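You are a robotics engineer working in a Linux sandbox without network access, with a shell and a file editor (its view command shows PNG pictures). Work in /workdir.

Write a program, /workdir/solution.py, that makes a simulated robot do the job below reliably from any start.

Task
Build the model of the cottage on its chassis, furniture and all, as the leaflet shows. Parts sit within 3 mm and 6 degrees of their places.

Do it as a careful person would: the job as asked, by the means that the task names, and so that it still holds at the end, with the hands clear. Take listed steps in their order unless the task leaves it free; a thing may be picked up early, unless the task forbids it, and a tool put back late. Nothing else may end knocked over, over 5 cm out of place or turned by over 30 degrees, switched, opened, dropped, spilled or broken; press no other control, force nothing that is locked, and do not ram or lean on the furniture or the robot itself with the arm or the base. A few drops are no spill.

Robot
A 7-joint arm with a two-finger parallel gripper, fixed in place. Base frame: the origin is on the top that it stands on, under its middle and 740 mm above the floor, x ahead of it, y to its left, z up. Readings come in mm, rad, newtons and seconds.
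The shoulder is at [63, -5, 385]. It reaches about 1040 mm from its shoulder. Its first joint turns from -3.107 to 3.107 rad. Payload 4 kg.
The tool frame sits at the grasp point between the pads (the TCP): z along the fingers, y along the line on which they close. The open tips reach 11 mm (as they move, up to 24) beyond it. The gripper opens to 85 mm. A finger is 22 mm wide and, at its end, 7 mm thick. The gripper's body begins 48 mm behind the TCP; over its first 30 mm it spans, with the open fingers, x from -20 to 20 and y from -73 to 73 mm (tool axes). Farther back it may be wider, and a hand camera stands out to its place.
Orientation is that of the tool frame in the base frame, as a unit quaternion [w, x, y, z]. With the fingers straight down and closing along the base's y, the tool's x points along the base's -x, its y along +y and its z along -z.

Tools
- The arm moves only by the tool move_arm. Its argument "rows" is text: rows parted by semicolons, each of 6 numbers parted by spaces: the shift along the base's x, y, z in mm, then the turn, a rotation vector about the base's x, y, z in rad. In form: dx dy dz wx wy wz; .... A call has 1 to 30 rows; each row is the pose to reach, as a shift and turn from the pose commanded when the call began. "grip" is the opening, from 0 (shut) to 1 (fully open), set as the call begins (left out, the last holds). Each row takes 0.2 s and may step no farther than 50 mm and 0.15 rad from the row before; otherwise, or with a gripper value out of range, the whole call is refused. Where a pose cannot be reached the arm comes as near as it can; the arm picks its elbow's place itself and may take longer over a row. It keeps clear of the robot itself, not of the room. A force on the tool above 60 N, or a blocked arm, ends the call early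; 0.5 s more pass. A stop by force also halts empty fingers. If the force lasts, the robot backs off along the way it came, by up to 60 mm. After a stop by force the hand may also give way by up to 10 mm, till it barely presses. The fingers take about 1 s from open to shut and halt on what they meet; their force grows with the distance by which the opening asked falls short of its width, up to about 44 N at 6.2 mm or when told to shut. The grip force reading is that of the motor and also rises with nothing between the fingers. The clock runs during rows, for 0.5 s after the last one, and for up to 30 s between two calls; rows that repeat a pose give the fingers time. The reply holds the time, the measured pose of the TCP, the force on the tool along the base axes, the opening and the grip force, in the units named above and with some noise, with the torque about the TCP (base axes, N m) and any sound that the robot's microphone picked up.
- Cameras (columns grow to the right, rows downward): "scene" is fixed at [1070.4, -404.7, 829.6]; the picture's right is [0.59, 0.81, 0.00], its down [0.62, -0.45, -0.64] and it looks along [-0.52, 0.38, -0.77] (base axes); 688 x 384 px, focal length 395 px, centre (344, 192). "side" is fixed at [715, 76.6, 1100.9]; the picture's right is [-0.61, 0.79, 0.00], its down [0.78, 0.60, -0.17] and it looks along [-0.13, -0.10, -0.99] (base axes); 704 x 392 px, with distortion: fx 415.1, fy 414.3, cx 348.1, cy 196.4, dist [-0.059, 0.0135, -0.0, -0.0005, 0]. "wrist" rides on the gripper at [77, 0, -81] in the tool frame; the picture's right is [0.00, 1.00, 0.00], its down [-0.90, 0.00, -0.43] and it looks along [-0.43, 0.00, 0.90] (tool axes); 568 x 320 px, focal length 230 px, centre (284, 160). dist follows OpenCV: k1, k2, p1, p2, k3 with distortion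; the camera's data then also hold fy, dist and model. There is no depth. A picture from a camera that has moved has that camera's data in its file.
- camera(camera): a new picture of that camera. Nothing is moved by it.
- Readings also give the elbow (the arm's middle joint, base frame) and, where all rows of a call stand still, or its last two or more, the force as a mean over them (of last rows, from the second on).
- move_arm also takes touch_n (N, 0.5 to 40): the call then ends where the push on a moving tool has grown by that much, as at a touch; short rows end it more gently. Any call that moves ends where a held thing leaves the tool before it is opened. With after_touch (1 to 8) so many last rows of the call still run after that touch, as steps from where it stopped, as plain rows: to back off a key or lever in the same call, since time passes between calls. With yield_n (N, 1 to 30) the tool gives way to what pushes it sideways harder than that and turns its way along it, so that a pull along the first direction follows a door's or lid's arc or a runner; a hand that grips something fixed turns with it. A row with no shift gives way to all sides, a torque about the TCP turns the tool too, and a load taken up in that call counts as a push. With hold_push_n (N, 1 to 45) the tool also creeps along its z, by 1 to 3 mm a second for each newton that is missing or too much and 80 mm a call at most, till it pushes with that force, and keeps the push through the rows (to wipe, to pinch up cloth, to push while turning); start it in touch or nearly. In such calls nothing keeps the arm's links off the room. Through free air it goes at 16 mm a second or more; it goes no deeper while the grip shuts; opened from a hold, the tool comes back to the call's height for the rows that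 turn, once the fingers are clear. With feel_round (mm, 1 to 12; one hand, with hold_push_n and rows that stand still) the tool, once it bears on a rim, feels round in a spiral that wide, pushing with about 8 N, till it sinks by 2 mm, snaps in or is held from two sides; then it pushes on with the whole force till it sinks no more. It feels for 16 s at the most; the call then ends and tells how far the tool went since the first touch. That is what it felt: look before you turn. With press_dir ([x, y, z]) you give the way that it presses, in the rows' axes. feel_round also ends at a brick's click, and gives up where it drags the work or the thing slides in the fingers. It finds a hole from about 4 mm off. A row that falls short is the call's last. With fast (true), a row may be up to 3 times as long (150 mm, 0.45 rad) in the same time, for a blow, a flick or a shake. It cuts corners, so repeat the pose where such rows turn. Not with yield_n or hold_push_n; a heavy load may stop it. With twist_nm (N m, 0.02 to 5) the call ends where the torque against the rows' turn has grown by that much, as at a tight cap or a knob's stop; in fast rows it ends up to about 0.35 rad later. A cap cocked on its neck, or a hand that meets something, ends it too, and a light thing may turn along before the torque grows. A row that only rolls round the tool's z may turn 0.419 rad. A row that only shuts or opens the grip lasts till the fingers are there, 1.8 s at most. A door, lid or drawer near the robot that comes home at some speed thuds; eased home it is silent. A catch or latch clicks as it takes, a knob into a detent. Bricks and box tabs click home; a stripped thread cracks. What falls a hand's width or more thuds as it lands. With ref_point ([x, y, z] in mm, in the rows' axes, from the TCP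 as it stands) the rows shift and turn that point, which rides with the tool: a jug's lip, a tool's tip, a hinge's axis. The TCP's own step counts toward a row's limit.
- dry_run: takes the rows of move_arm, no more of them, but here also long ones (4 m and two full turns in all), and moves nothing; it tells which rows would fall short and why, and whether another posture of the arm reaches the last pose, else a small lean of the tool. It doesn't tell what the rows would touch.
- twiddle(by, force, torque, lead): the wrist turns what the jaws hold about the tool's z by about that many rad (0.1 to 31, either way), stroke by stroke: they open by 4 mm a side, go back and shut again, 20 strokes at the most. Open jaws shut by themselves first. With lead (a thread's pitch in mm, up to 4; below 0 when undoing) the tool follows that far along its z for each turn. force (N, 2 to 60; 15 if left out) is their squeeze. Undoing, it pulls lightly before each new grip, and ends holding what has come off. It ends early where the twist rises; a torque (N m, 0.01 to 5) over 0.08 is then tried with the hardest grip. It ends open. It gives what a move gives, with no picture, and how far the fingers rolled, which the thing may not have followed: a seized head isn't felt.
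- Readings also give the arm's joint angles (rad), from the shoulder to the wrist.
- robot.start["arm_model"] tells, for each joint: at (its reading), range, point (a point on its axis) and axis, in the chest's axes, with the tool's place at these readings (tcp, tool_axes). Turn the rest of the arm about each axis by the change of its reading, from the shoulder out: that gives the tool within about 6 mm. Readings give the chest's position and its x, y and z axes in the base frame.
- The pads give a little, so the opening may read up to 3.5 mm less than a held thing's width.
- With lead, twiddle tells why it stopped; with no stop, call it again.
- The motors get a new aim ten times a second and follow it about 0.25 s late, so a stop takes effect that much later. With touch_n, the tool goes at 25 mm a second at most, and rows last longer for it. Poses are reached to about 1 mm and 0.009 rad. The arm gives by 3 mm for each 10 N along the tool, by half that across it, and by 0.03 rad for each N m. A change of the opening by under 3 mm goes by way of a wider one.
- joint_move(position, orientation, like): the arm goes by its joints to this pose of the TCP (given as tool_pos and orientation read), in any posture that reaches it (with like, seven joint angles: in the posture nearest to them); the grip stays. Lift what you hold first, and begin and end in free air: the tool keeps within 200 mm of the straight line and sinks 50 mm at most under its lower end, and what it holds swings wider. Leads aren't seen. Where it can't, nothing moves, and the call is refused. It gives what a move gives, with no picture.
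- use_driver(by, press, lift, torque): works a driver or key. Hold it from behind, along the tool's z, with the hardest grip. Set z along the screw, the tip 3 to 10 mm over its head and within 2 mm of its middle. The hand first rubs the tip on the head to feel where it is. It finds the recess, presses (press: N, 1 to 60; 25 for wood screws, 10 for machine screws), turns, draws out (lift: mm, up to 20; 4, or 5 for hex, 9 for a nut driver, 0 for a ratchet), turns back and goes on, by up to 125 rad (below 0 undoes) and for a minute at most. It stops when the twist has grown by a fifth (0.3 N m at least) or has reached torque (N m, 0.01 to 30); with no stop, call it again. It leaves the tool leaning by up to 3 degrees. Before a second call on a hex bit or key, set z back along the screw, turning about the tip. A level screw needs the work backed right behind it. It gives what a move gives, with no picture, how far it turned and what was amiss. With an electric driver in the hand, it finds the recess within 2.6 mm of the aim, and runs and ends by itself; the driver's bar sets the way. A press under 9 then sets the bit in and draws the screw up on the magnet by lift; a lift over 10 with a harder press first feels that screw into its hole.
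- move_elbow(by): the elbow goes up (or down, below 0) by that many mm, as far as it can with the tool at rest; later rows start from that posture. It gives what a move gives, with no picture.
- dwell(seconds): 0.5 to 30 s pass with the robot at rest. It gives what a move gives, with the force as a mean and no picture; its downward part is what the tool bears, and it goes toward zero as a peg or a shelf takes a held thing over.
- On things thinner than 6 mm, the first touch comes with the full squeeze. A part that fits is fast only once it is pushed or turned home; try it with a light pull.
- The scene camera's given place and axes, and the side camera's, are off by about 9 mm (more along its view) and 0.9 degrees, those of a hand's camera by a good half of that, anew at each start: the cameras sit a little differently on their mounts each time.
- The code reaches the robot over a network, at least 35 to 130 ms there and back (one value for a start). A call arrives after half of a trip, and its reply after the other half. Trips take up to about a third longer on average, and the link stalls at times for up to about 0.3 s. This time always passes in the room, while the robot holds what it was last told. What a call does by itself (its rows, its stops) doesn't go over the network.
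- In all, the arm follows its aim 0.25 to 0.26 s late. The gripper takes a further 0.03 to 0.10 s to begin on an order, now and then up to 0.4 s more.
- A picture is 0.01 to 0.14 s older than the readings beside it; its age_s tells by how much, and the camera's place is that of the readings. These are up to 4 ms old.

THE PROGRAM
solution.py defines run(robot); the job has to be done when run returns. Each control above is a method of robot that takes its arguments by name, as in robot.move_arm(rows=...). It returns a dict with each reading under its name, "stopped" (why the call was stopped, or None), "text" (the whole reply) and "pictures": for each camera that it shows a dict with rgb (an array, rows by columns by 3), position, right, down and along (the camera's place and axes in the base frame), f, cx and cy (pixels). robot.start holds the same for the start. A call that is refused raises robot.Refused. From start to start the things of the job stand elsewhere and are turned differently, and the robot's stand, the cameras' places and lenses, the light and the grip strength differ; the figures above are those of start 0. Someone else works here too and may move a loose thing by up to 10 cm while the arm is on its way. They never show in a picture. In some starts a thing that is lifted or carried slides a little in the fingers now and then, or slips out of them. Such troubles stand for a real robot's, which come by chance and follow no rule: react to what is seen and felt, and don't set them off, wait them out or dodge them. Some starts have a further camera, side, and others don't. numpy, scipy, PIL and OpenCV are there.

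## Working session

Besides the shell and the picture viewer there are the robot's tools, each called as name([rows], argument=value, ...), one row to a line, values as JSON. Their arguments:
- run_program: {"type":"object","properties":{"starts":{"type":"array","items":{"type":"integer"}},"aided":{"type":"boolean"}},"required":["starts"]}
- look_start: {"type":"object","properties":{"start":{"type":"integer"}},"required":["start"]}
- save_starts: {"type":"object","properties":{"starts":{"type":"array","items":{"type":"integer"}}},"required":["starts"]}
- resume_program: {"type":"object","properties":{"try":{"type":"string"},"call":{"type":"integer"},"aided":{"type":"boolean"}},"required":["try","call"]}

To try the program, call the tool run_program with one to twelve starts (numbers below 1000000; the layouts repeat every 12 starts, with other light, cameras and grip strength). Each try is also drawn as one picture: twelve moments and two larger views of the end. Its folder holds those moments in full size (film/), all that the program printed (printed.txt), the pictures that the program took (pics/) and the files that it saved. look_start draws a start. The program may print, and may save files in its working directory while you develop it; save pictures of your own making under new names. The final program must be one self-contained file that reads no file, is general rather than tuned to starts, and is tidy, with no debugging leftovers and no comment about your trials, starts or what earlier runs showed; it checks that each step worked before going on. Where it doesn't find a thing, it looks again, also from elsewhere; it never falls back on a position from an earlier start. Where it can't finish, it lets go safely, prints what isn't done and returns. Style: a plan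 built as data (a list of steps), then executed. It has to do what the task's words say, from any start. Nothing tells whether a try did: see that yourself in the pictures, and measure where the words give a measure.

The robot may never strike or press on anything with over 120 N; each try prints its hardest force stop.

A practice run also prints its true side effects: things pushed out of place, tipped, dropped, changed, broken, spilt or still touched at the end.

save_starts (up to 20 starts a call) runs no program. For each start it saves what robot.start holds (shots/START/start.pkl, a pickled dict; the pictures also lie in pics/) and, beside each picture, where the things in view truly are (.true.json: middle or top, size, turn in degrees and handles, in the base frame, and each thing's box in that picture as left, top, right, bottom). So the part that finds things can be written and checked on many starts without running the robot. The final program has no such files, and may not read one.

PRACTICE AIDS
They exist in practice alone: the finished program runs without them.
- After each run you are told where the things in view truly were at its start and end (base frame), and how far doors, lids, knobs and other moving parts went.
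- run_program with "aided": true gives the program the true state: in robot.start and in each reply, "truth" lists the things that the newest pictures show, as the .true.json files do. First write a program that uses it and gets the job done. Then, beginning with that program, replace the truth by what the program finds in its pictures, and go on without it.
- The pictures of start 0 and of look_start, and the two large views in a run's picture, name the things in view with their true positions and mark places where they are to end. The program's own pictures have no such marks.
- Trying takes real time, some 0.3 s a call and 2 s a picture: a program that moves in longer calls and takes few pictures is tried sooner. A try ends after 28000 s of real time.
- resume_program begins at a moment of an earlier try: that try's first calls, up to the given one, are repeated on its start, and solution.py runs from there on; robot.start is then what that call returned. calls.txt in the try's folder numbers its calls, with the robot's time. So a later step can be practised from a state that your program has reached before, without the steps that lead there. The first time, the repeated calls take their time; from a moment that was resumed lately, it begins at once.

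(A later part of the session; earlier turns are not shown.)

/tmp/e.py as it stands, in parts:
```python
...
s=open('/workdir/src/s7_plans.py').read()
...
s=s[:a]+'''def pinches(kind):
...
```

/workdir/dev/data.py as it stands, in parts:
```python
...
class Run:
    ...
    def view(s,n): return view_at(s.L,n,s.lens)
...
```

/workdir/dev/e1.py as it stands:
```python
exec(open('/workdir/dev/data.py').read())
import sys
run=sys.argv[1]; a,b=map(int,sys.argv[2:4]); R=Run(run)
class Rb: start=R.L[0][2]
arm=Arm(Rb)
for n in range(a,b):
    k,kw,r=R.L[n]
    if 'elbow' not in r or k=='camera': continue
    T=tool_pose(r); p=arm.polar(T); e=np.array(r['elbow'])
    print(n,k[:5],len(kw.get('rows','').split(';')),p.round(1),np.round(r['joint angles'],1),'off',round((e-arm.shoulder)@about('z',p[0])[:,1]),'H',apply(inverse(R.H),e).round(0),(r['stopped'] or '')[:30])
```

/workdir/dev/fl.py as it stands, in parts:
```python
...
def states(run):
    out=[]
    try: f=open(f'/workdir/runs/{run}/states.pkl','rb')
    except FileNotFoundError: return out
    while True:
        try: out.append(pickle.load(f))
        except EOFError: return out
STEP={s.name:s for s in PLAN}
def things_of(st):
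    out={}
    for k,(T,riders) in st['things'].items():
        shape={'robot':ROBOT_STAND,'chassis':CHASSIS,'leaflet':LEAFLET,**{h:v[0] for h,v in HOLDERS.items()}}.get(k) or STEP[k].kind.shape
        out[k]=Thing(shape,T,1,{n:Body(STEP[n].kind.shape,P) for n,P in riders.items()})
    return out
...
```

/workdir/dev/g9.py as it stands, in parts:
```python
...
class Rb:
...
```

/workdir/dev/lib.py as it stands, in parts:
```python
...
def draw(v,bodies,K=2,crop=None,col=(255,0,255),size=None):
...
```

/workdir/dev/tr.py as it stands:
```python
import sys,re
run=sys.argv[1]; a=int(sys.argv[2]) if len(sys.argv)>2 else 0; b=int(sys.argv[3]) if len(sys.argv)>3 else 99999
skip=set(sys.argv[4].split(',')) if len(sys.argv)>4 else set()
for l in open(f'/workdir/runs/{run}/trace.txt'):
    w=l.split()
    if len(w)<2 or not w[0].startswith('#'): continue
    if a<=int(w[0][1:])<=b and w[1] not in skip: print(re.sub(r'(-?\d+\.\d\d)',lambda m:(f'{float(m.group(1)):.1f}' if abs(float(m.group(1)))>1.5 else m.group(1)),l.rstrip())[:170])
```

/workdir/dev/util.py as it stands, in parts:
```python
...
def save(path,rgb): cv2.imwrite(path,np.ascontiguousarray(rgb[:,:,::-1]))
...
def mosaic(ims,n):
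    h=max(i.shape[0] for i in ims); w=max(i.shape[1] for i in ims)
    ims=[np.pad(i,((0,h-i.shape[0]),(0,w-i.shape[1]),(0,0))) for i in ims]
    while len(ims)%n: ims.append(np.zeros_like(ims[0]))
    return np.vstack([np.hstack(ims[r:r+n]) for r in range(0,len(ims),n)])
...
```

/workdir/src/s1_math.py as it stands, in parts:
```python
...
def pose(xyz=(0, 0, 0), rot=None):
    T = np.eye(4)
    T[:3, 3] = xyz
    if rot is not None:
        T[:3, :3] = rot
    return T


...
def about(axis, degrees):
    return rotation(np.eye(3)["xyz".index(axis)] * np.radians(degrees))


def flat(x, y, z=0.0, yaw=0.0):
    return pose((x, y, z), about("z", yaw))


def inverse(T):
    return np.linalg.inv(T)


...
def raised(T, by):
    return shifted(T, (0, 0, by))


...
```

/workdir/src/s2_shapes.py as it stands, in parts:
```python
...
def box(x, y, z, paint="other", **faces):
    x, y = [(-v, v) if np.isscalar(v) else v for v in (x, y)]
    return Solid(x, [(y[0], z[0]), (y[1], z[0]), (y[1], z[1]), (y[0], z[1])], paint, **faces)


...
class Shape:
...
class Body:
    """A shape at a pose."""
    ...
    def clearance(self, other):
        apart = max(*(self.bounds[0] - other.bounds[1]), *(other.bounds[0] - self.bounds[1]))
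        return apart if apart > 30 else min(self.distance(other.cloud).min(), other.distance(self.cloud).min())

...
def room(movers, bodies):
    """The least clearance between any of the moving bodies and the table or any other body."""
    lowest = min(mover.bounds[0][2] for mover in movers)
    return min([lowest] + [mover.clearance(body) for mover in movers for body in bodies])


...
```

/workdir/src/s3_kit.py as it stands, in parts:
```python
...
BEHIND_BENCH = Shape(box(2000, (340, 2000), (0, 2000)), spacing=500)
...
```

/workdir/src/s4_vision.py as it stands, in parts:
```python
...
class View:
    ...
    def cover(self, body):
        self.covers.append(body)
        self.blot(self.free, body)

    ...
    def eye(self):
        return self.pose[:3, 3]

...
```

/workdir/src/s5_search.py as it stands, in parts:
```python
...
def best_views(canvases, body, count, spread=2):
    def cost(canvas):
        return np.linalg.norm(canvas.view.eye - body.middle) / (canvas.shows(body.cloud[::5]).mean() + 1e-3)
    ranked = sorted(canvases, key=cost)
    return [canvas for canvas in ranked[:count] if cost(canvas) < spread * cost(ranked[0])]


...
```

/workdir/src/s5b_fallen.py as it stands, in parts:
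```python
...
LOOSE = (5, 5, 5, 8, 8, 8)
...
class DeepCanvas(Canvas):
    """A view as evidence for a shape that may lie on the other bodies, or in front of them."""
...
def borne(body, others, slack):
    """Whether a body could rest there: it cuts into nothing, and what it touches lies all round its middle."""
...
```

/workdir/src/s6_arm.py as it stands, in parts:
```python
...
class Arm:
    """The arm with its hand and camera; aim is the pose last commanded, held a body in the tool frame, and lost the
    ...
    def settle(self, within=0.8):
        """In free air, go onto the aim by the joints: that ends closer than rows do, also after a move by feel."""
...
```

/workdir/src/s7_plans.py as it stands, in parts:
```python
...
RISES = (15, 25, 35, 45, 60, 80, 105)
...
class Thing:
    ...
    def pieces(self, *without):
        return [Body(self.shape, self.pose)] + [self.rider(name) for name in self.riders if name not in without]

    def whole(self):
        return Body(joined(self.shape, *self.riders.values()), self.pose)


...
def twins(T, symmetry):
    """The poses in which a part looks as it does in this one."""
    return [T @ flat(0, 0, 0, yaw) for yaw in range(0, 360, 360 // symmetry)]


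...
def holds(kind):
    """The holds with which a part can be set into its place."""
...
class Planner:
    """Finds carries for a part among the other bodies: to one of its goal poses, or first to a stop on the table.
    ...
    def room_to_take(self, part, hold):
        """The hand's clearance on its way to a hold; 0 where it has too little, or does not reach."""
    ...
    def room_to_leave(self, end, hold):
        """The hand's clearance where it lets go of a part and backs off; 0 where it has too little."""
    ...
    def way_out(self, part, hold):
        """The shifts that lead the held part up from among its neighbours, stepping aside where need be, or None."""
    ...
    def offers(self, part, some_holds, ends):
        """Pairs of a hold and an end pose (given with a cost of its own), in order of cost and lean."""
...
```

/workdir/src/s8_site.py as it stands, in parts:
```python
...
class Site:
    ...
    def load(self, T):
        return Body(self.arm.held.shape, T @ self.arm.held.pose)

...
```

```bash
cd /workdir; python dev/e1.py 020_start164 174 246 | cut -c1-170; python dev/tr.py 020_start164 152 246 hold,checkpoint | head -40
```

```text
175 move_ 1 [-61.7 660.4 150.   -0.   -0.  126.3] [-1.2  1.1 -0.3  0.9  0.3  1.2  2.1] off -52 H [ 52.  36. 574.] 
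176 move_ 21 [-59.2 610.5  93.1  -0.1  -0.2  -3.2] [-0.9  1.1  0.3  1.2 -0.2  0.7  0. ] off 37 H [113. -51. 589.] 
178 move_ 4 [-59.6 617.9  52.5  -0.1  -0.2  -2.8] [-0.9  1.1  0.2  1.2 -0.2  0.7  0. ] off 35 H [ 99. -54. 560.] 
179 joint 1 [-59.7 616.8  51.7  -0.1  -0.2  -2.7] [-0.9  1.1  0.2  1.2 -0.2  0.7  0. ] off 36 H [ 99. -54. 560.] 
180 move_ 3 [-60.  622.2  25.1  -0.1  -0.2  -2.4] [-0.9  1.2  0.2  1.1 -0.2  0.7  0. ] off 36 H [ 88. -58. 538.] 
181 joint 1 [-60.  621.5  25.   -0.1  -0.2  -2.4] [-0.9  1.2  0.2  1.1 -0.2  0.7  0. ] off 37 H [ 88. -59. 538.] 
182 move_ 1 [-60.  621.5  25.1  -0.1  -0.2  -2.4] [-0.9  1.2  0.2  1.1 -0.2  0.7  0. ] off 37 H [ 88. -59. 538.] 
183 move_ 3 [-60.  621.4  39.5  -0.1  -0.2  -2.4] [-0.9  1.2  0.2  1.1 -0.2  0.7  0. ] off 37 H [ 91. -57. 549.] 
184 move_ 16 [-50.6 550.   58.5  -0.   -0.  -10.1] [-0.8  1.   0.2  1.5 -0.2  0.7 -0. ] off 27 H [153. -76. 613.] 
186 joint 1 [-50.4 550.1  61.   -0.   -0.  -10.2] [-0.8  1.   0.2  1.5 -0.2  0.7 -0. ] off 27 H [153. -77. 616.] 
187 move_ 13 [-50.6 549.4  16.1   0.   -0.  -10. ] [-0.8  1.1  0.1  1.5 -0.2  0.6 -0. ] off 25 H [137. -86. 582.] stopped in row 12: the force o
188 move_ 2 [-50.6 549.7  16.   -0.   -0.  -10.1] [-0.8  1.1  0.1  1.5 -0.2  0.6 -0. ] off 24 H [137. -86. 582.] 
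189 move_ 7 [-50.5 551.2  85.4  -0.   -0.  -10.1] [-0.8  1.   0.2  1.5 -0.2  0.7 -0. ] off 28 H [161. -71. 626.] 
190 joint 1 [-50.5 549.2  85.9  -0.   -0.  -10.2] [-0.8  0.9  0.2  1.5 -0.2  0.7 -0. ] off 28 H [163. -69. 629.] 
191 move_ 1 [-50.5 549.2  86.   -0.   -0.  -10.2] [-0.8  0.9  0.2  1.5 -0.2  0.7 -0. ] off 28 H [163. -69. 629.] 
192 move_ 28 [-44.9 357.   79.6  -0.1  -0.5 163.8] [-0.3  1.   0.8  2.2  0.8 -0.6  1.9] off 173 H [ 313. -171.  605.] 
193 move_ 2 [-45.  357.3  79.   -0.1  -0.5 163.9] [-0.3  1.   0.8  2.2  0.8 -0.6  1.9] off 170 H [ 309. -171.  607.] 
195 move_ 4 [-46.1 375.9  43.1  -0.1  -0.5 165.5] [-0.3  1.1  0.7  2.1  0.7 -0.6  1.9] off 179 H [ 293. -189.  570.] 
196 joint 1 [-46.  377.9  42.2  -0.1  -0.5 165.2] [-0.3  1.1  0.7  2.1  0.7 -0.6  1.9] off 178 H [ 293. -189.  570.] 
197 move_ 3 [-46.3 392.   18.1  -0.1  -0.5 165.6] [-0.3  1.2  0.7  2.   0.7 -0.6  1.8] off 178 H [ 282. -198.  540.] 
198 joint 1 [-46.6 391.9  18.4  -0.1  -0.5 165.8] [-0.3  1.2  0.7  2.   0.7 -0.6  1.8] off 179 H [ 282. -197.  541.] 
199 move_ 1 [-46.6 391.5  18.6  -0.1  -0.5 165.9] [-0.3  1.2  0.7  2.   0.7 -0.6  1.8] off 180 H [ 282. -197.  541.] 
200 move_ 3 [-46.6 391.3  33.5  -0.1  -0.5 165.9] [-0.3  1.1  0.7  2.   0.7 -0.6  1.8] off 176 H [ 283. -191.  555.] 
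201 move_ 20 [-73.  699.5  98.1   0.8   0.7 132.2] [-1.4  1.7 -0.9  0.5  0.1  1.8  2.1] off -79 H [-11. 122. 355.] 
203 move_ 13 [-73.  699.1  52.9   0.8   0.7 132.2] [-1.4  1.7 -0.9  0.4  0.1  1.8  2.2] off -58 H [ -7. 101. 318.] stopped in row 13: the force o
204 move_ 2 [-72.9 698.9  53.    0.8   0.7 132.1] [-1.4  1.7 -0.9  0.4  0.1  1.8  2.2] off -62 H [ -7. 104. 319.] 
205 move_ 7 [-75.  718.8  73.8   0.8   0.7 134.2] [-1.3  1.8 -2.3  0.   1.5  2.   2.2] off -10 H [  7.  71. 292.] 
206 joint 1 [-75.  718.6  73.5   0.8   0.7 134.2] [-1.3  1.8 -2.3  0.   1.5  2.   2.2] off -10 H [  7.  71. 292.] 
207 move_ 1 [-75.  718.6  73.5   0.8   0.7 134.2] [-1.3  1.8 -2.3  0.   1.5  2.   2.2] off -10 H [  7.  71. 292.] 
208 move_ 19 [-65.8 322.4 113.9   0.3  -0.5  35. ] [-2.   1.7 -1.6  2.2  2.1  1.2 -0.9] off -311 H [ 19. 336. 336.] 
210 move_ 4 [-64.2 342.7  90.2   0.3  -0.5  33.6] [-1.9  1.7 -1.5  2.2  2.2  1.2 -0.9] off -312 H [ 12. 325. 341.] stopped in row 4: the arm was 
211 move_ 1 [-64.3 342.5  90.3   0.3  -0.5  33.7] [-1.9  1.7 -1.5  2.2  2.2  1.2 -0.9] off -312 H [ 12. 325. 341.] 
212 move_ 7 [-67.6 306.2 146.4   0.3  -0.5  37.1] [-2.   1.6 -1.6  2.3  2.1  1.2 -0.9] off -316 H [ 24. 353. 395.] 
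213 move_ 8 [-49.1 584.4 198.   -0.   -0.   19. ] [-1.4  1.4 -1.6  1.2  1.4  1.6 -0.4] off -212 H [  3.  99. 481.] 
214 joint 1 [-49.2 581.3 196.6  -0.   -0.   19.2] [-1.4  1.3 -1.5  1.2  1.3  1.6 -0.4] off -211 H [  3.  98. 501.] 
216 move_ 4 [-48.9 597.2 204.9  -0.    0.   18.7] [-1.3  1.3 -1.5  1.2  1.3  1.6 -0.3] off -197 H [  9.  81. 502.] 
218 move_ 5 [-47.4 589.5 203.6  -0.    0.   37.4] [-1.3  1.3 -1.5  1.2  1.3  1.6 -0. ] off -203 H [ 12.  81. 495.] 
220 move_ 11 [-45.5 542.5 204.3  -0.   -0.   95.6] [-1.4  1.3 -1.6  1.4  1.4  1.6  0.8] off -234 H [  2.  98. 486.] 
222 move_ 11 [-48.7 504.4 204.6   0.   -0.  158.4] [-1.5  1.4 -1.7  1.6  1.4  1.7  1.8] off -253 H [ -6. 141. 462.] 
224 move_ 28 [-54.2 572.1 204.9   0.    0.  -41. ] [-1.5  1.2 -1.4  1.3  1.2  1.5 -1.4] off -206 H [ 14. 139. 534.] 
225 move_ 4 [-54.7 577.2 205.5   0.   -0.  -55.3] [-1.5  1.2 -1.3  1.3  1.1  1.5 -1.6] off -201 H [ 14. 137. 540.] 
227 move_ 3 [-54.7 577.1 205.5   0.   -0.  -55.3] [-1.5  1.2 -1.3  1.3  1.1  1.5 -1.6] off -201 H [ 14. 137. 540.] 
229 move_ 5 [-57.  580.4 149.6   0.    0.  -52.9] [-1.5  1.3 -1.3  1.3  1.2  1.4 -1.6] off -202 H [  7. 149. 510.] 
231 move_ 13 [-54.6 588.6 149.7   0.    0.   24.7] [-1.5  1.4 -1.4  1.3  1.3  1.5 -0.3] off -207 H [ -3. 131. 475.] 
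233 move_ 19 [-53.9 549.1 150.3  -0.   -0.  143.7] [-1.5  1.4 -1.6  1.4  1.4  1.6  1.7] off -236 H [-10. 155. 452.] 
235 move_ 1 [-53.9 549.1 150.2  -0.   -0.  143.7] [-1.5  1.4 -1.6  1.4  1.4  1.6  1.7] off -236 H [-10. 155. 452.] 
236 move_ 11 [-34.7 526.   79.3  -0.5  -0.   91.7] [-1.2  1.4 -1.2  1.5  1.7  1.7  0.6] off -241 H [ 12.  21. 446.] 
238 move_ 4 [-37.1 528.   44.1  -0.5  -0.   94.1] [-1.2  1.5 -1.2  1.5  1.8  1.6  0.7] off -232 H [ 12.  30. 423.] 
239 joint 1 [-37.1 527.7  42.4  -0.5  -0.   94.1] [-1.2  1.4 -1.1  1.5  1.8  1.5  0.7] off -226 H [ 14.  23. 441.] 
240 move_ 3 [-38.5 529.6  16.5  -0.5  -0.   95.5] [-1.2  1.5 -1.1  1.5  1.8  1.5  0.7] off -220 H [ 13.  25. 424.] 
241 joint 1 [-38.6 528.5  18.6  -0.5  -0.1  95.6] [-1.2  1.4 -1.   1.5  1.7  1.4  0.6] off -209 H [ 20.  17. 445.] 
242 move_ 1 [-38.6 529.4  18.9  -0.5  -0.   95.6] [-1.2  1.4 -1.   1.5  1.7  1.4  0.7] off -209 H [ 20.  17. 445.] 
243 move_ 3 [-38.6 528.2  32.5  -0.5  -0.   95.6] [-1.2  1.4 -1.   1.5  1.7  1.4  0.7] off -208 H [ 21.  17. 457.] 
244 move_ 20 [-65.  429.2 118.1   0.8   0.1  98.2] [-1.9  1.7 -1.5  1.9  1.2  0.8  0.8] off -288 H [  5. 299. 337.] stopped in row 17: the arm was
245 move_ 9 [-65.3 431.8  73.2   0.8   0.1  99.4] [-1.9  1.7 -1.3  1.9  1.2  0.7  0.9] off -285 H [  7. 298. 338.] stopped in row 7: the arm was 
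#152 INJECTED 9
#152 TROUBLE it slipped from the fingers
#152 FALLEN [268.4 -513.0 172.3]
#168 fallen 40 0.53 0.79 [363.8 -601.6 12.2] 6
#174 best 0.52 0.72 [363.7 -601.1 13.0] 9
#174 FOUND [363.7 -601.1 13.0] 83.6 [0.00 0.00 0.00 -0.00 -0.00 0.00] true [0.30 0.10 0.00 0.10 83.0]
#174 plan 11.4 0.00 78.0 0.00 [0.00 0.00 15.0] True 0.00
#177 sight entrance wall 0.66 91 0.00 [0.01 -0.04 0.33 0.01 0.06 0.01]
#182 grip [0.35 0.13 -0.55 0.07 0.02 -0.06] 78.0 78.0
#187 put [-0.33 0.89 0.61 0.12 0.18 0.18] True
#190 plan 30.0 60.0 78.0 0.00 [0.00 0.00 15.0] True 0.00
#194 sight entrance wall 0.71 124 0.00 [0.40 0.00 0.75 0.00 0.07 0.00]
#199 grip [-0.43 -0.36 -0.03 -0.20 0.14 -0.06] 77.8 78.0
#203 put [0.06 -0.60 -0.23 0.00 0.05 -0.04] True
#205 SHORT chest axes: [[1.0, 0.0, 0.0], [0.0, 1.0, 0.0], [0.0, 0.0, 1.0]]
#206 plan 35.0 55.0 6 0.00 [0.00 0.00 15.0] False 1.00
#209 sight entrance wall 0.50 35 0.00 [-0.00 -0.19 0.04 -0.22 0.00 0.00]
#210 grip [5.5 13.7 -35.3 -2.2 0.18 -0.75] 22.5 6
#215 sight entrance wall 0.11 94 0.00 [-0.00 1.6 -1.00 0.87 0.00 -0.00]
#228 fallen 40 0.14 0.75 [382.8 -467.3 2.0] 6
#234 best 0.16 0.74 [383.2 -467.1 2.6] 9
#234 FOUND [383.3 -466.8 2.6] 90.2 [-0.10 -0.28 0.00 0.20 0.09 -0.51] true [0.70 -0.20 0.40 0.10 90.0]
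#234 TROUBLE the fingers did not close on it
#234 plan 30.0 60.0 78.0 0.00 [0.00 0.00 15.0] True 0.00
#237 sight entrance wall 0.75 124 0.00 [-0.36 0.00 -0.36 0.00 0.09 0.00]
#242 grip [0.07 0.44 -0.67 0.01 -0.12 -0.25] 77.8 78.0
#244 SHORT stopped in row 17: the arm was blocked (upper arm on something outside); the commanded pose is now the measured one
#244 TROUBLE the arm was held up on its way
#244 TROUBLE there is no room to put it down
#244 TROUBLE there is no room to put it down
#244 TROUBLE there is no room to put it down
#244 TROUBLE there is no room to put it down
#244 TROUBLE there is no room to put it down
#244 TROUBLE there is no room to put it down
#244 TROUBLE there is no room to put it down
#244 TROUBLE there is no room to put it down
#244 GIVEN UP entrance wall
```

```bash
cd /workdir; cat dev/fl.py dev/ff.py dev/g9.py dev/pics.py; python - <<'E'
import pickle
f=open('/workdir/runs/020_start162/states.pkl','rb'); s=pickle.load(f); print(s['truth'][:2])
E
```

```text
exec(open('/workdir/dev/data.py').read())
def states(run):
    out=[]
    try: f=open(f'/workdir/runs/{run}/states.pkl','rb')
    except FileNotFoundError: return out
    while True:
        try: out.append(pickle.load(f))
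        except EOFError: return out
STEP={s.name:s for s in PLAN}
def things_of(st):
    out={}
    for k,(T,riders) in st['things'].items():
        shape={'robot':ROBOT_STAND,'chassis':CHASSIS,'leaflet':LEAFLET,**{h:v[0] for h,v in HOLDERS.items()}}.get(k) or STEP[k].kind.shape
        out[k]=Thing(shape,T,1,{n:Body(STEP[n].kind.shape,P) for n,P in riders.items()})
    return out
def cases(pattern):
    for d in sorted(glob.glob(f'/workdir/runs/{pattern}*')):
        run=d.split('/')[-1]; S=states(run)
        if not S: continue
        R=Run(run); falls=[int(l.split()[0][1:]) for l in R.lines if ' FALLEN ' in l]; sur=[int(l.split()[0][1:]) for l in R.lines if ' surveyed ' in l]
        for st in S:
            a=max(n for n in falls if n<st['n']); b=max(n for n in sur if n<=st['n'])
            yield R,st,[n for n in R.cams if a<n<=b],[n for n in R.cams if b<n<=st['n']]
if __name__=='__main__':
    ims=[]
    for R,st,ring,close in cases(sys.argv[1]):
        t=st['truth']; print(len(ims),R.name,st['step'],st['spot'].round(),t and (t['centre'],t['tilt'],t['foot_top_z']),len(ring),len(close))
        v=R.view((close or ring)[0]); im=rgb(v)[:,84:484].copy(); cv2.putText(im,f'{len(ims)} {st["step"]}',(3,15),0,.6,(255,255,0),2); ims.append(im)
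    save('/tmp/a.png',mosaic(ims,5))
exec(open('/workdir/dev/fl.py').read().split("if __name__")[0])
pat,mode=sys.argv[1:3]; only=eval(sys.argv[3]) if len(sys.argv)>3 else range(99); ims=[]
os.makedirs('/workdir/dev/found',exist_ok=True)
def found(run): return {os.path.basename(p)[len(run)+1:-4]:np.load(p) for p in glob.glob(f'/workdir/dev/found/{run}_*.npy')}
order=[s.name for s in PLAN]
for k,(R,st,ring,close) in enumerate(cases(pat)):
    if k not in only: continue
    shape=STEP[st['step']].kind.shape; others=[b for t in things_of(st).values() for b in t.pieces()]; t=st['truth']
    others+=[Body(STEP[n].kind.shape,T) for n,T in found(R.name).items() if order.index(n)<order.index(st['step'])]
    ns=ring if mode=='ring' else ring+close
    if len(ns)<3: ns=ring+close
    V=[R.view(n) for n in ns]; t0=time.time()
    [v.cover(things_of(st)['leaflet'].whole()) for v in V]
    F=search_fallen(V,shape,np.array(t['centre']) if t and mode=='near' else st['spot'],15 if t and mode=='near' else 130,others)
    def d(f): return f'{f.paints*100:.0f}+{f.edges*100:.0f}'+(f' d{np.linalg.norm(apply(f.pose,shape.middle)-t["centre"]):.0f} t{np.degrees(np.arccos(f.pose[2,2]))-t["tilt"]:.0f}' if t else '')
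    G=[]
    for f in F:
        if all(max(gap(nearest_twin(f.pose,STEP[st['step']].kind.symmetry,g.pose),g.pose))>10 for g in G): G.append(f)
    print(k,st['step'],len(V),' | '.join(d(f) for f in G[:4]),f'{time.time()-t0:.0f}s',flush=True)
    if F:
        if t and np.linalg.norm(apply(F[0].pose,shape.middle)-t["centre"])<4: np.save(f'/workdir/dev/found/{R.name}_{st["step"]}.npy',F[0].pose)
        b=Body(shape,F[0].pose); v=min(V,key=lambda v:np.linalg.norm(v.pixels(b.middle)-(284,130))); im=draw(v,[b],2,crop=Body(Shape(box(shape.radius+10,shape.radius+10,(-10,10))),pose(b.middle)),size=300); cv2.putText(im,str(k),(3,15),0,.6,(255,255,0),2)
        cv2.imwrite(f'/tmp/ff_{k:02d}.png',cv2.copyMakeBorder(im,0,max(300-im.shape[0],0),0,max(300-im.shape[1],0),0)[:300,:300,::-1])
exec(open('/workdir/dev/fl.py').read().split("if __name__")[0])
class Rb:
    def __init__(s,start): s.start=start
def found(run): return {os.path.basename(p)[len(run)+1:-4]:np.load(p) for p in glob.glob(f'/workdir/dev/found/{run}_*.npy')}
def setup(run,name):
    R=Run(run); st=[s for s in states(run) if s['step']==name][-1]; th=things_of(st)
    T=th.pop(name).pose if name in th else found(run)[name]
    step=STEP[name]; others=[b for t in th.values() for b in t.pieces()]
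    arm=Arm(Rb(R.L[0][2])); arm.out_of_bounds=[Body(BEHIND_BENCH,R.H)]
    goals=[Body(step.kind.shape,G) for G in twins(th['chassis'].pose@flat(*step.place),step.kind.symmetry)]
    tab=ConvexHull(st['table']).equations if st['table'].shape[1]==2 else st['table']
    return R,st,lambda part:Planner(arm,step.kind,part,goals,others,tab),Body(step.kind.shape,T)
if __name__=='__main__':
  for run,name in eval(sys.argv[1]):
    R,st,mk,part=setup(run,name); t0=time.time(); Hi=inverse(R.H)
    print(name,'at',apply(Hi,part.middle),'axes',(Hi@part.pose)[:3,:3].T.round(1).tolist())
    part=Body(part.shape,laid_flat([R.view(n) for n in R.cams if st['n']-8<n<=st['n']],part,mk(part).bodies)); print('  laid',part.bounds[0][2])
    for _ in range(5):
        P=mk(part); c=P.plan()
        if c:
            print(f'  w{c.hold.width:.0f} lean {lean_of(c.hold.grasp(part)):.0f}>{lean_of(c.goal@c.hold.tool):.0f} lift {c.lift[-1]} '+(f'stop z{c.goal[2,2]:.0f}' if c.relay else 'GOAL'),f'{time.time()-t0:.0f}s')
            if not c.relay: break
            part=Body(part.shape,c.goal); continue
        print('  open',round(P.openness(part),2),[(round(float(a),2),(Hi[:3,:3]@b).round().tolist()) for a,b in sorted([P.slide(R.H[:3,:3]@about('z',y)[:,0]) for y in range(0,360,10)],key=lambda s:-s[0])[:5]])
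        d=P.drag()
        if d is None: print('  NO DRAG'); break
        print('  drag',Hi[:3,:3]@d[1],'lean',lean_of(d[0]).round(),'at',apply(Hi,d[0][:3,3]),f'{time.time()-t0:.0f}s'); break
exec(open('/workdir/dev/lib.py').read())
def calls(run):
    out=[]
    with open(f'/workdir/runs/{run}/calls.pkl','rb') as f:
        while True:
            try: out.append(pickle.load(f))
            except EOFError: return out
if __name__=='__main__':
    L=calls(sys.argv[1]); ims=[]
    for n in sys.argv[2:]:
        a,b=(map(int,n.split('-')) if '-' in n else (int(n),int(n)))
        for i in range(a,min(b+1,len(L))):
            for cam,p in (L[i][2].get('pictures') or {}).items():
                im=np.array(p['rgb']); cv2.putText(im,str(i),(3,15),0,.5,(255,255,0)); ims.append(im)
    save('/tmp/a.png',mosaic(ims,3 if len(ims)>4 else 2))
[{'name': 'model chassis', 'centre': [467.0, -92.0, 23.0], 'size': [330.0, 168.0, 46.0], 'yaw': 146.0, 'tilt': 0, 'foot_top_z': [0.0, 46.0]}, {'name': 'long wall', 'centre': [593.0, -420.0, 48.0], 'size': [190.0, 6.0, 78.0], 'yaw': 132.0, 'tilt': 0, 'foot_top_z': [9.0, 87.0]}]
```

```bash
cd /workdir; for s in 156 157 158 159 160 161 162 163 164 165 166 167; do awk -v s=$s '$2=="=====" {st=$3" "$4} $2=="FOUND"{print s, st, $0} $2=="GIVEN"{print s,$0}' runs/020_start$s/trace.txt; done | python -c "
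import sys,re
for l in sys.stdin:
    l=re.sub(r'\] ([\d.]+) \[[^\]]*\]',r'] \1',l.rstrip())
    l=re.sub(r'(-?\d+\.\d+)',lambda m:f'{float(m.group(1)):.0f}',l).replace('FOUND ','').replace('true ','')
    print(l)
"
```

```text
156 sofa 113 #74 [512 64 9] 90 [0 0 1 -0 90]
156 entrance wall #220 [638 -227 57] 1 [0 -0 1 -0 0]
156 end wall #284 [635 -126 13] 102 [1 1 -0 -0 103]
156 notched wall #400 [595 -224 73] 90 [0 0 -0 0 90]
156 railing 1020 #496 [647 -117 3] 88 [1 0 0 -0 90]
156 post 2 #604 [357 -4 53] 78 [36 21 22 31 0]
157 entrance wall #147 [610 -69 2] 92 [-1 0 1 0 90]
157 end wall #234 [698 -377 57] 171 [-44 111 -35 -0 90]
157 end wall #265 [656 -265 21] 89 [-0 1 1 -0 90]
157 partition 774 #360 [818 -252 12] 106 [0 -0 -0 0 106]
157 partition 774 #391 [819 -251 12] 106 [-1 0 -0 0 106]
157 partition 774 #422 [819 -251 12] 106 [0 0 0 0 106]
157 partition 774 #453 [822 -251 3] 90 [-0 -0 0 0 90]
157 partition 774 #484 [844 -218 3] 90 [-1 0 0 -0 90]
158 entrance wall #141 [545 -2 7] 92 [1 -0 1 -0 90]
158 long wall #365 [931 -601 16] 109 [-393 372 8 -6 55]
158 #365 GIVEN UP long wall
158 railing 921 #398 [764 -222 38] 179 [0 0 -10 0 0]
159 long wall #241 [164 -328 3] 93 [1 1 0 -0 90]
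159 long wall #294 [459 -531 2] 92 [1 0 0 0 90]
159 long wall #332 [479 -157 3] 90 [-0 0 0 -0 90]
159 window 1078 #537 [448 -307 18] 0 [1 0 1 -0 0]
159 porch roof #603 [404 27 20] 7 -
159 main roof #688 [160 24 26] 0 [0 0 1 -0 0]
160 bed 341 #240 [448 314 15] 165 [-1 3 -2 0 166]
160 end wall #448 [406 101 55] 1 [1 4 3 1 0]
161 bed 214 #133 [440 457 18] 0 [-0 0 0 -0 0]
161 end wall #214 [424 -11 57] 0 [0 -0 1 0 0]
161 post 1 #366 [422 573 47] 0 [1 1 -0 -0 0]
161 #366 GIVEN UP post 1
161 post 3 #423 [399 549 4] 90 [-0 0 1 0 90]
162 sofa 125 #81 [487 32 8] 90 [-1 0 2 0 90]
162 entrance wall #209 [465 -199 32] 108 [1 0 2 0 109]
162 end wall #292 [555 -166 57] 55 [2 0 4 1 51]
162 end wall #322 [549 -163 69] 128 [8 -3 -8 1 51]
162 end wall #353 [549 -158 70] 133 [7 -3 -7 1 47]
163 bed 177 #118 [394 -491 18] 1 [0 0 -0 -0 0]
163 entrance wall #176 [226 -277 48] 92 [-0 -0 0 -0 90]
163 entrance wall #230 [460 -400 45] 90 [0 -1 -1 16 90]
163 end wall #286 [320 -749 22] 90 [-0 0 0 -0 90]
163 end wall #315 [311 -731 21] 90 [-0 -0 0 -0 90]
163 end wall #344 [310 -717 21] 91 [-1 0 1 0 90]
163 end wall #380 [318 -715 22] 89 [-10 -2 0 -1 90]
163 end wall #410 [297 -719 21] 91 [-9 -2 1 -1 90]
163 end wall #439 [297 -719 21] 91 [-9 -2 1 -1 90]
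163 end wall #468 [288 -721 22] 90 [-1 -0 0 -0 90]
163 #468 GIVEN UP end wall
164 kitchen 151 #93 [425 -569 18] 1 [1 1 -0 -0 0]
164 entrance wall #174 [364 -601 13] 84 [0 0 0 0 83]
164 entrance wall #234 [383 -467 3] 90 [1 -0 0 0 90]
164 #244 GIVEN UP entrance wall
165 #102 GIVEN UP bed
165 entrance wall #135 [238 -624 44] 52 [-0 -0 0 0 51]
165 end wall #217 [288 -750 56] 178 [-0 1 -8 -0 0]
165 notched wall #346 [166 -739 60] 166 [4 26 -12 -0 0]
165 notched wall #379 [179 -705 64] 168 [-9 -8 -16 3 0]
165 notched wall #404 [158 -709 48] 15 [12 -4 -0 -0 0]
166 partition 345 #198 [331 -492 17] 90 [0 0 1 0 90]
166 #303 GIVEN UP notched wall
166 #433 GIVEN UP long wall
166 #461 GIVEN UP railing
166 #555 GIVEN UP post 4
166 #628 GIVEN UP window
166 #656 GIVEN UP porch roof
167 sofa 104 #76 [389 -280 32] 1 [-0 -0 1 -0 0]
167 partition 423 #223 [456 -669 16] 112 [-0 0 -0 0 111]
167 partition 423 #255 [445 -694 18] 116 [0 1 0 0 116]
167 partition 423 #286 [444 -694 18] 117 [1 -0 -0 0 116]
167 partition 423 #317 [450 -692 16] 114 [0 -0 -0 0 113]
167 notched wall #403 [353 -329 85] 4 [-0 0 0 -0 4]
167 railing 1105 #499 [400 -175 16] 89 [0 0 0 -0 90]
```

```bash
cd /workdir; cat > dev/f2.py <<'E'
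exec(open('/workdir/dev/fl.py').read().split("if __name__")[0])
_R={}
def case(run,n):
    R=_R.get(run) or _R.setdefault(run,Run(run)); st=[s for s in states(run) if s['n']==n][0]
    a=max(int(l.split()[0][1:]) for l in R.lines if (' FALLEN ' in l or ' sight ' in l) and int(l.split()[0][1:])<n)
    th=things_of(st); name=st['step']; found=th.pop(name,None)
    others=[b for t in th.values() for b in t.pieces()]
    ns=[k for k in R.cams if a<k<=n]; V=[R.view(k) for k in ns]
    for v in V: v.cover(th['leaflet'].whole())
    shape=STEP[name].kind.shape; size=np.sort(shape.high-shape.low)
    tr=[t for k in ns for t in (R.L[k][2].get('truth') or []) if np.abs(np.sort(t['size'])-size).max()<7 and (name.split()[0] in t['name'] or 'wall' not in name)]
    return dict(R=R,st=st,th=th,found=found,others=others,V=V,ns=ns,shape=shape,truth=tr[-1] if tr else None,name=name)
def show(c,T=None,views=None,size=330,at=None):
    b=Body(c['shape'],c['found'].pose if T is None else T); r=c['shape'].radius+25
    mid=b.middle if at is None else np.array(at)
    ims=[]
    for k in views or range(min(len(c['V']),9)):
        im=draw(c['V'][k],[b],2,crop=Body(Shape(box(r,r,(-r/2,r/2))),pose(mid)),size=size); cv2.putText(im,str(c['ns'][k]),(3,15),0,.5,(255,255,0),1)
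        ims.append(cv2.copyMakeBorder(im,0,max(size-im.shape[0],0),0,max(size-im.shape[1],0),0)[:size,:size])
    return ims
E
cat > /tmp/t.py <<'E'
exec(open('/workdir/dev/f2.py').read())
ims=[]
for run,n in [('020_start162',322),('020_start165',217),('020_start158',398)]:
    c=case(run,n); print(c['truth'],c['ns']); ims+=show(c,views=[0,2,4,7])
save('/tmp/a.png',mosaic(ims,4))
E
python /tmp/t.py
```

```text
{'name': 'end wall', 'centre': [557.0, -166.0, 61.0], 'size': [89.0, 6.0, 78.0], 'yaw': 56.0, 'tilt': 51, 'foot_top_z': [34.0, 89.0]} [299, 301, 303, 305, 307, 309, 311, 314, 316, 318, 320, 322]
{'name': 'end wall', 'centre': [288.0, -749.0, 48.0], 'size': [89.0, 6.0, 78.0], 'yaw': 100.0, 'tilt': 0, 'foot_top_z': [9.0, 87.0]} [200, 202, 204, 206, 209, 211, 213, 215, 217]
{'name': 'porch railing', 'centre': [764.0, -222.0, 28.0], 'size': [78.0, 6.0, 38.0], 'yaw': 130.0, 'tilt': 0, 'foot_top_z': [9.0, 47.0]} [380, 382, 385, 387, 389, 391, 393, 396, 398]
```

View /tmp/a.png

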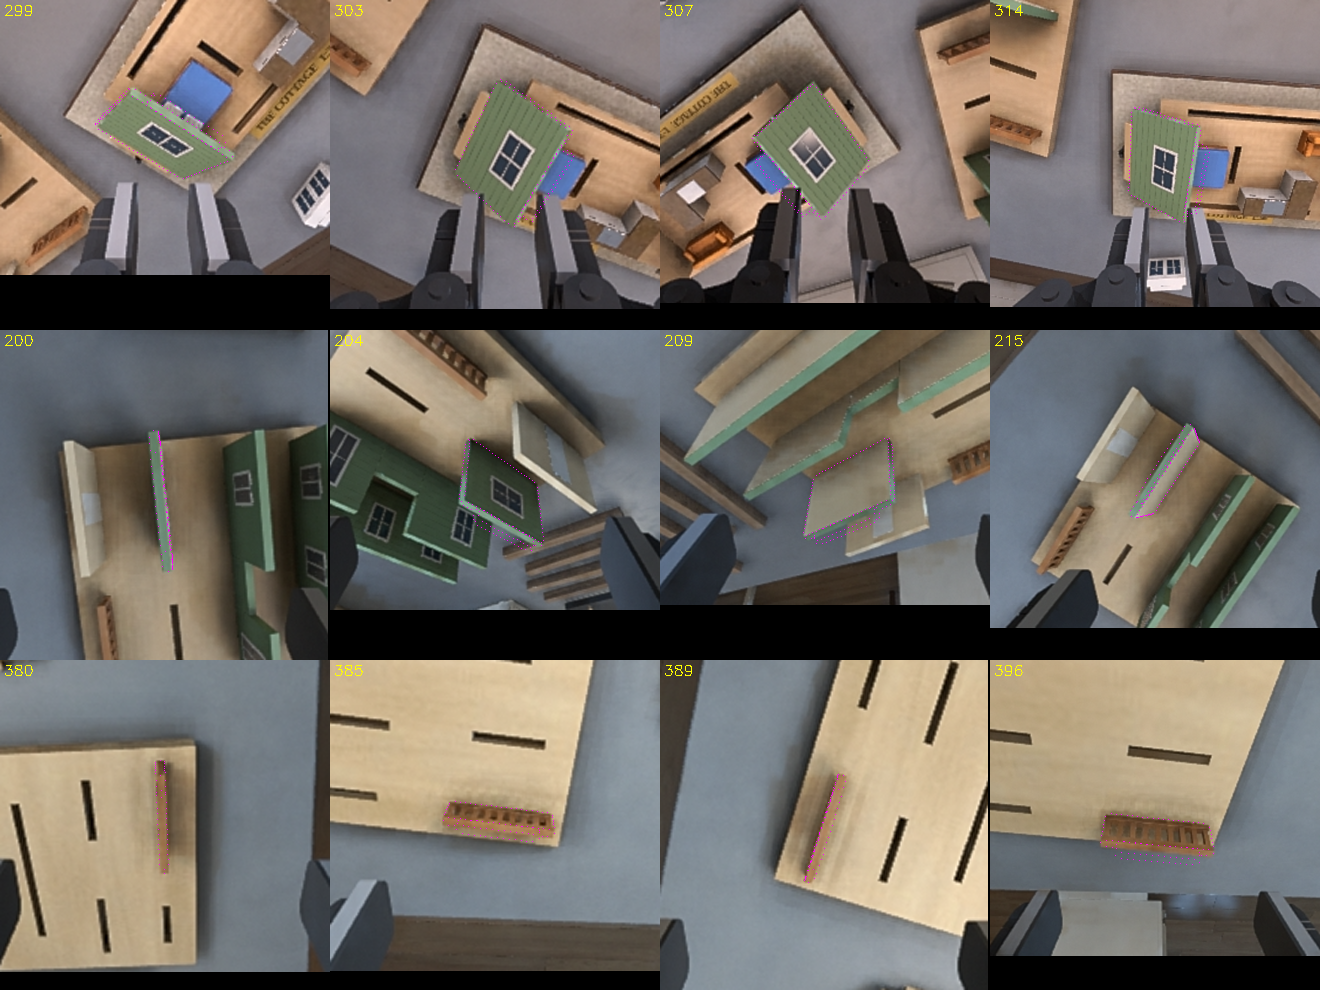

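```bash
cd /workdir; cat > /tmp/t.py <<'E'
exec(open('/workdir/dev/f2.py').read())
for run,n in [('020_start162',292),('020_start162',322),('020_start162',353),('020_start165',217),('020_start158',398),('020_start165',135),('020_start162',209),('020_start167',223)]:
    c=case(run,n); shape=c['shape']; T=c['found'].pose; t=c['truth']
    cv=[DeepCanvas(v,shape,c['others']) for v in c['V']]
    core=pose((0,0,(10+shape.high[2])/2)); print(run,n,c['name'],t['tilt'])
    for R in [np.eye(3),about('x',180),about('y',180),about('z',180)]:
        b=Body(shape,T@core@pose(rot=R)@inverse(core)); near=best_views(cv,b,4,5)
        f=settle(near,b,c['others'],LOOSE,1.8); fb=Body(shape,f.pose)
        f2=settle(cv,b,c['others'],LOOSE,1.8)
        print(f'   {f.paints:.2f} {f.edges:.2f} all {f2.paints:.2f} {f2.edges:.2f} room {room([fb],c["others"]):.1f} borne {borne(fb,c["others"],3.5)} d {np.linalg.norm(fb.middle-t["centre"]):.0f} tilt {np.degrees(np.arccos(f.pose[2,2])):.0f}')
E
python /tmp/t.py
```

```text
020_start162 292 end wall 51
   0.17 0.60 all 0.17 0.62 room -3.0 borne False d 2 tilt 52
   -0.39 0.50 all -0.45 0.47 room -2.5 borne True d 10 tilt 128
   0.18 0.50 all 0.12 0.49 room -2.6 borne True d 10 tilt 127
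   -0.40 0.60 all -0.40 0.62 room -3.0 borne False d 2 tilt 52
020_start162 322 end wall 51
   0.19 0.47 all 0.20 0.50 room -1.1 borne True d 11 tilt 129
   -0.37 0.59 all -0.38 0.57 room -1.4 borne False d 2 tilt 51
   0.17 0.59 all 0.20 0.57 room -1.4 borne False d 2 tilt 51
   -0.37 0.47 all -0.39 0.50 room -1.1 borne True d 11 tilt 129
020_start162 353 end wall 47
   0.21 0.61 all 0.23 0.60 room -0.9 borne True d 10 tilt 133
   -0.32 0.66 all -0.34 0.67 room -1.0 borne False d 2 tilt 47
   0.22 0.66 all 0.22 0.67 room -1.0 borne False d 2 tilt 47
   -0.34 0.61 all -0.35 0.60 room -0.9 borne True d 10 tilt 133
020_start165 217 end wall 0
   0.25 0.71 all 0.36 0.64 room -2.6 borne True d 7 tilt 179
   0.23 0.76 all 0.08 0.76 room -0.6 borne True d 5 tilt 1
   0.33 0.76 all 0.39 0.76 room -0.6 borne True d 5 tilt 1
   0.13 0.71 all 0.02 0.64 room -2.6 borne True d 7 tilt 179
020_start158 398 railing 0
   0.36 0.53 all 0.32 0.55 room 0.4 borne True d 10 tilt 179
   0.40 0.71 all 0.36 0.69 room -1.3 borne True d 1 tilt 1
   0.40 0.71 all 0.36 0.69 room -1.3 borne True d 1 tilt 1
   0.36 0.53 all 0.32 0.55 room 0.4 borne True d 10 tilt 179
020_start165 135 entrance wall 51
   0.10 0.61 all 0.11 0.63 room -2.3 borne True d 1 tilt 52
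   -0.27 0.55 all -0.36 0.58 room -2.5 borne True d 9 tilt 128
   0.16 0.55 all 0.14 0.58 room -2.5 borne True d 9 tilt 128
   -0.36 0.61 all -0.40 0.63 room -2.3 borne True d 1 tilt 52
020_start162 209 entrance wall 109
   -0.05 0.58 all -0.03 0.59 room -1.9 borne True d 2 tilt 109
   -0.38 0.49 all -0.37 0.48 room -2.0 borne True d 11 tilt 71
   -0.06 0.49 all -0.06 0.48 room -2.0 borne True d 11 tilt 71
   -0.31 0.59 all -0.34 0.59 room -2.7 borne True d 3 tilt 108
020_start167 223 partition 111
   0.49 0.83 all 0.53 0.85 room -0.5 borne True d 1 tilt 112
   0.51 0.73 all 0.54 0.74 room -4.0 borne False d 10 tilt 68
   0.51 0.73 all 0.54 0.74 room -4.0 borne False d 10 tilt 68
   0.49 0.83 all 0.53 0.85 room -0.5 borne True d 1 tilt 112
```

```bash
cd /workdir; python dev/tr.py 020_start161 335 367 hold,checkpoint; cat > /tmp/t.py <<'E'
exec(open('/workdir/dev/g9.py').read().split("if __name__")[0])
R=Run('020_start161'); S=[s for s in states('020_start161') if s['step']=='post 1']
st=S[0]; th=things_of(st); T=th.pop('post 1').pose; step=STEP['post 1']
print(six(T,th['post stand'].pose), list(th['post stand'].riders))
others=[b for t in th.values() for b in t.pieces()]
arm=Arm(Rb(R.L[0][2])); arm.out_of_bounds=[Body(BEHIND_BENCH,R.H)]
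goals=[Body(step.kind.shape,G) for G in twins(th['chassis'].pose@flat(*step.place),4)]
part=Body(step.kind.shape,T); P=Planner(arm,step.kind,part,goals,others,st['table'])
for price,h,_ in P.offers(part,holds(step.kind),[(0,goals[0].pose)])[:8]:
    print(round(price,1),P.room_to_take(part,h),P.way_out(part,h),[P.room_to_leave(g,h) for g in goals])
print([round(part.clearance(b),2) for b in others])
for r in RISES: print(r,[round(Body(part.shape,raised(T,r)).clearance(b),2) for b in others if part.clearance(b)<30])
E
python /tmp/t.py
```

```text
#335 sits [0.72 0.64 0.38] 131 [0.36 -0.49 -0.12 -0.29 -0.32 -0.19] True 2 true [-0.20 0.00 0.00 -0.20 0.00]
#335 ===== post 1 733.0 151.8
#335 plan 5.0 5.0 10 0.00 [0.00 0.00 15.0] False 1.00
#338 sight post stand 0.78 186 0.00 [0.29 0.04 0.00 0.00 0.00 0.14]
#343 grip [0.61 -0.29 0.17 0.14 0.19 0.11] 10.0 10
#346 INJECTED 2
#346 TROUBLE it slipped from the fingers
#346 FALLEN [469.6 613.5 179.2]
#362 fallen 40 0.33 0.78 [467.7 616.5 47.0] 6
#366 best 0.49 0.84 [422.0 574.0 47.4] 8
#366 FOUND [421.8 573.3 47.1] 0.23 [0.00 0.00 0.00 0.00 0.00 0.00] true [1.20 0.70 -0.10 -0.30 0.00]
#366 TROUBLE there is no way to take hold of it
#366 GIVEN UP post 1
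#366 ===== post 2 797.5 201.6
#366 plan 0.00 0.00 10 0.00 [0.00 0.00 15.0] False 1.00Traceback (most recent call last):
  File "/tmp/t.py", line 1, in <module>
    exec(open('/workdir/dev/g9.py').read().split("if __name__")[0])
    ~~~~^^^^^^^^^^^^^^^^^^^^^^^^^^^^^^^^^^^^^^^^^^^^^^^^^^^^^^^^^^^
  File "<string>", line 1
    exec(open('/workdir/dev/fl.py').read().split("
                                                 ^
SyntaxError: unterminated string literal (detected at line 1)
```

```bash
cd /workdir; python dev/tr.py 020_start158 255 366 hold,checkpoint | cut -c1-120 | tail -24;  python dev/tr.py 020_start165 285 405 hold,checkpoint | cut -c1-120| tail -32; cat > /tmp/t.py <<'E'
exec(open('/workdir/dev/f2.py').read())
ims=[]
for run,n in [('020_start158',365),('020_start165',346),('020_start157',234)]:
    c=case(run,n); print(c['truth'],c['ns'],c['st']['spot']); ims+=show(c,views=[0,1,3,4],at=c['truth']['centre'])
save('/tmp/a.png',mosaic(ims,4))
E
python /tmp/t.py
```

```text
#269 sight chassis 0.76 510 0.00 [0.02 -0.01 0.00 0.00 0.00 0.02]
#271 sits [0.80 0.70 0.60 0.58 0.56] 259 [0.23 -0.19 -0.16 -0.27 -0.03 0.17] True 2 true [0.40 0.00 0.00 -0.30 0.00]
#271 ===== long wall 571.6 130.4
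#271 plan 0.00 0.00 6 0.00 [0.00 0.00 15.0] False 1.00
#274 sight rack 0.82 385 0.00 [0.16 -0.21 0.00 0.00 0.00 0.01]
#277 grip [0.14 0.07 -0.40 0.26 0.01 0.01] 5.9 6
#280 INJECTED 14
#280 TROUBLE it slipped from the fingers
#280 FALLEN [531.7 -226.5 222.8]
#296 best 0 0 [531.8 -226.9 182.8] 6
#296 fallen 140 0.10 0.62 [385.1 -249.0 41.3] 6
#303 best -0.02 0.40 [395.2 -264.4 38.5] 9
#315 fallen 140 0.01 0.36 [550.8 -50.2 39.0] 6
#322 best 0.07 0.36 [517.0 -51.4 46.2] 9
#335 fallen 140 0.26 0.49 [143.7 230.8 26.8] 6
#341 best 0.35 0.21 [235.3 157.5 42.5] 9
#355 best 0.35 0.21 [235.3 157.5 42.5] 6
#362 fallen 140 0.33 0.75 [876.3 -546.1 22.9] 3
#365 best 0.03 0.67 [933.5 -603.4 14.4] 4
#365 FOUND [931.1 -600.8 16.3] 109.2 [-0.00 0.00 0.00 0.00 0.00 0.00] true [-393.1 371.8 7.7 -6.4 55.0]
#365 TROUBLE there is no way to take hold of it
#365 GIVEN UP long wall
#365 ===== railing 920.6 349.9
#365 plan 5.0 5.0 6 0.00 [0.00 0.00 15.0] False 1.00
#285 grip [0.17 0.04 -0.20 -0.01 0.16 0.02] 5.9 6
#288 INJECTED 8
#288 TROUBLE it slipped from the fingers
#288 FALLEN [256.2 -513.3 213.8]
#304 fallen 40 0.02 0.36 [303.7 -413.6 65.5] 6
#310 best 0.08 0.31 [294.3 -402.5 36.8] 9
#310 fallen 140 0.21 0.22 [327.5 -674.4 25.2] 9
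#310 best 0.08 0.31 [294.3 -402.5 36.8] 9
#323 fallen 140 0.10 0.48 [285.6 -387.1 44.3] 6
#329 best 0.08 0.34 [290.6 -373.2 37.1] 9
#340 fallen 140 0.22 0.46 [177.5 -704.8 60.9] 5
#346 best 0.32 0.37 [166.4 -739.2 60.5] 8
#346 FOUND [166.4 -739.2 60.5] 165.5 [0.00 -0.00 0.00 0.00 0.00 -0.00] true [3.6 26.2 -12.5 -0.30 0.00]
#346 plan 31.4 60.0 6.0 0.00 [0.00 0.00 15.0] True 0.00
#349 sight notched wall 0.60 68 0.00 [-1.49 -0.85 -0.17 0.02 -0.17 0.67]
#354 grip [-0.55 -0.26 -0.06 0.05 -0.02 -0.23] 0.00 6.0
#358 sight notched wall 0.40 206 0.00 [8.4 0.44 -0.15 -0.02 0.16 -0.64]
#370 fallen 40 0.15 0.36 [184.5 -714.1 56.4] 6
#377 best 0.26 0.41 [179.7 -704.0 59.5] 9
#377 fallen 140 0.09 0.52 [253.7 -945.0 7.3] 9
#379 best 0.26 0.41 [179.7 -704.0 59.5] 10
#379 FOUND [179.0 -704.9 63.5] 168.4 [-0.00 -0.00 0.00 0.00 -0.00 -0.00] true [-9.0 -8.1 -15.5 3.3 0.00]
#379 TROUBLE the fingers did not close on it
#379 plan 27.9 60.0 6.0 0.00 [0.00 0.00 15.0] True 0.00
#382 sight notched wall 0.20 79 0.00 [-0.05 -0.25 0.05 -0.00 -0.01 -0.05]
#384 sight notched wall 0.38 236 0.00 [2.5 1.38 -0.44 -0.07 -0.17 -0.90]
#397 fallen 40 0.29 0.54 [158.4 -708.3 47.6] 6
#404 best 0.25 0.54 [157.9 -708.7 48.4] 9
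#404 fallen 140 0.24 0.54 [158.2 -709.0 48.0] 9
#404 best 0.25 0.54 [157.9 -708.7 48.4] 9
#404 FOUND [157.9 -708.7 48.4] 14.8 [-0.00 0.00 0.00 0.00 0.00 -0.00] true [12.1 -4.3 -0.40 -0.30 0.00]
#404 plan 15.2 30.0 59.0 0.00 [0.00 0.00 15.0] True 1.00
{'name': 'long wall', 'centre': [538.0, -229.0, 24.0], 'size': [190.0, 6.0, 78.0], 'yaw': -142.0, 'tilt': 55, 'foot_top_z': [-1.0, 49.0]} [285, 287, 289, 292, 294, 296, 298, 300, 303, 305, 307, 309, 311, 313, 315, 317, 320, 322, 324, 326, 328, 330, 332, 335, 337, 339, 341, 344, 346, 349, 351, 353, 355, 357, 359, 362, 365] [ 531.84 -226.86  182.8 ]
{'name': 'notched wall', 'centre': [219.0, -586.0, 35.0], 'size': [190.0, 6.0, 78.0], 'yaw': 93.0, 'tilt': 90, 'foot_top_z': [19.0, 52.0]} [293, 295, 297, 299, 302, 304, 306, 308, 310, 312, 314, 317, 319, 321, 323, 325, 327, 329, 331, 333, 335, 337, 340, 342, 344, 346] [ 262.42 -564.75  174.  ]
{'name': 'end wall', 'centre': [654.0, -266.0, 22.0], 'size': [89.0, 6.0, 78.0], 'yaw': 47.0, 'tilt': 90, 'foot_top_z': [19.0, 25.0]} [217, 219, 221, 223, 225, 228, 230, 232, 234] [ 681.97 -294.29  145.09]
```

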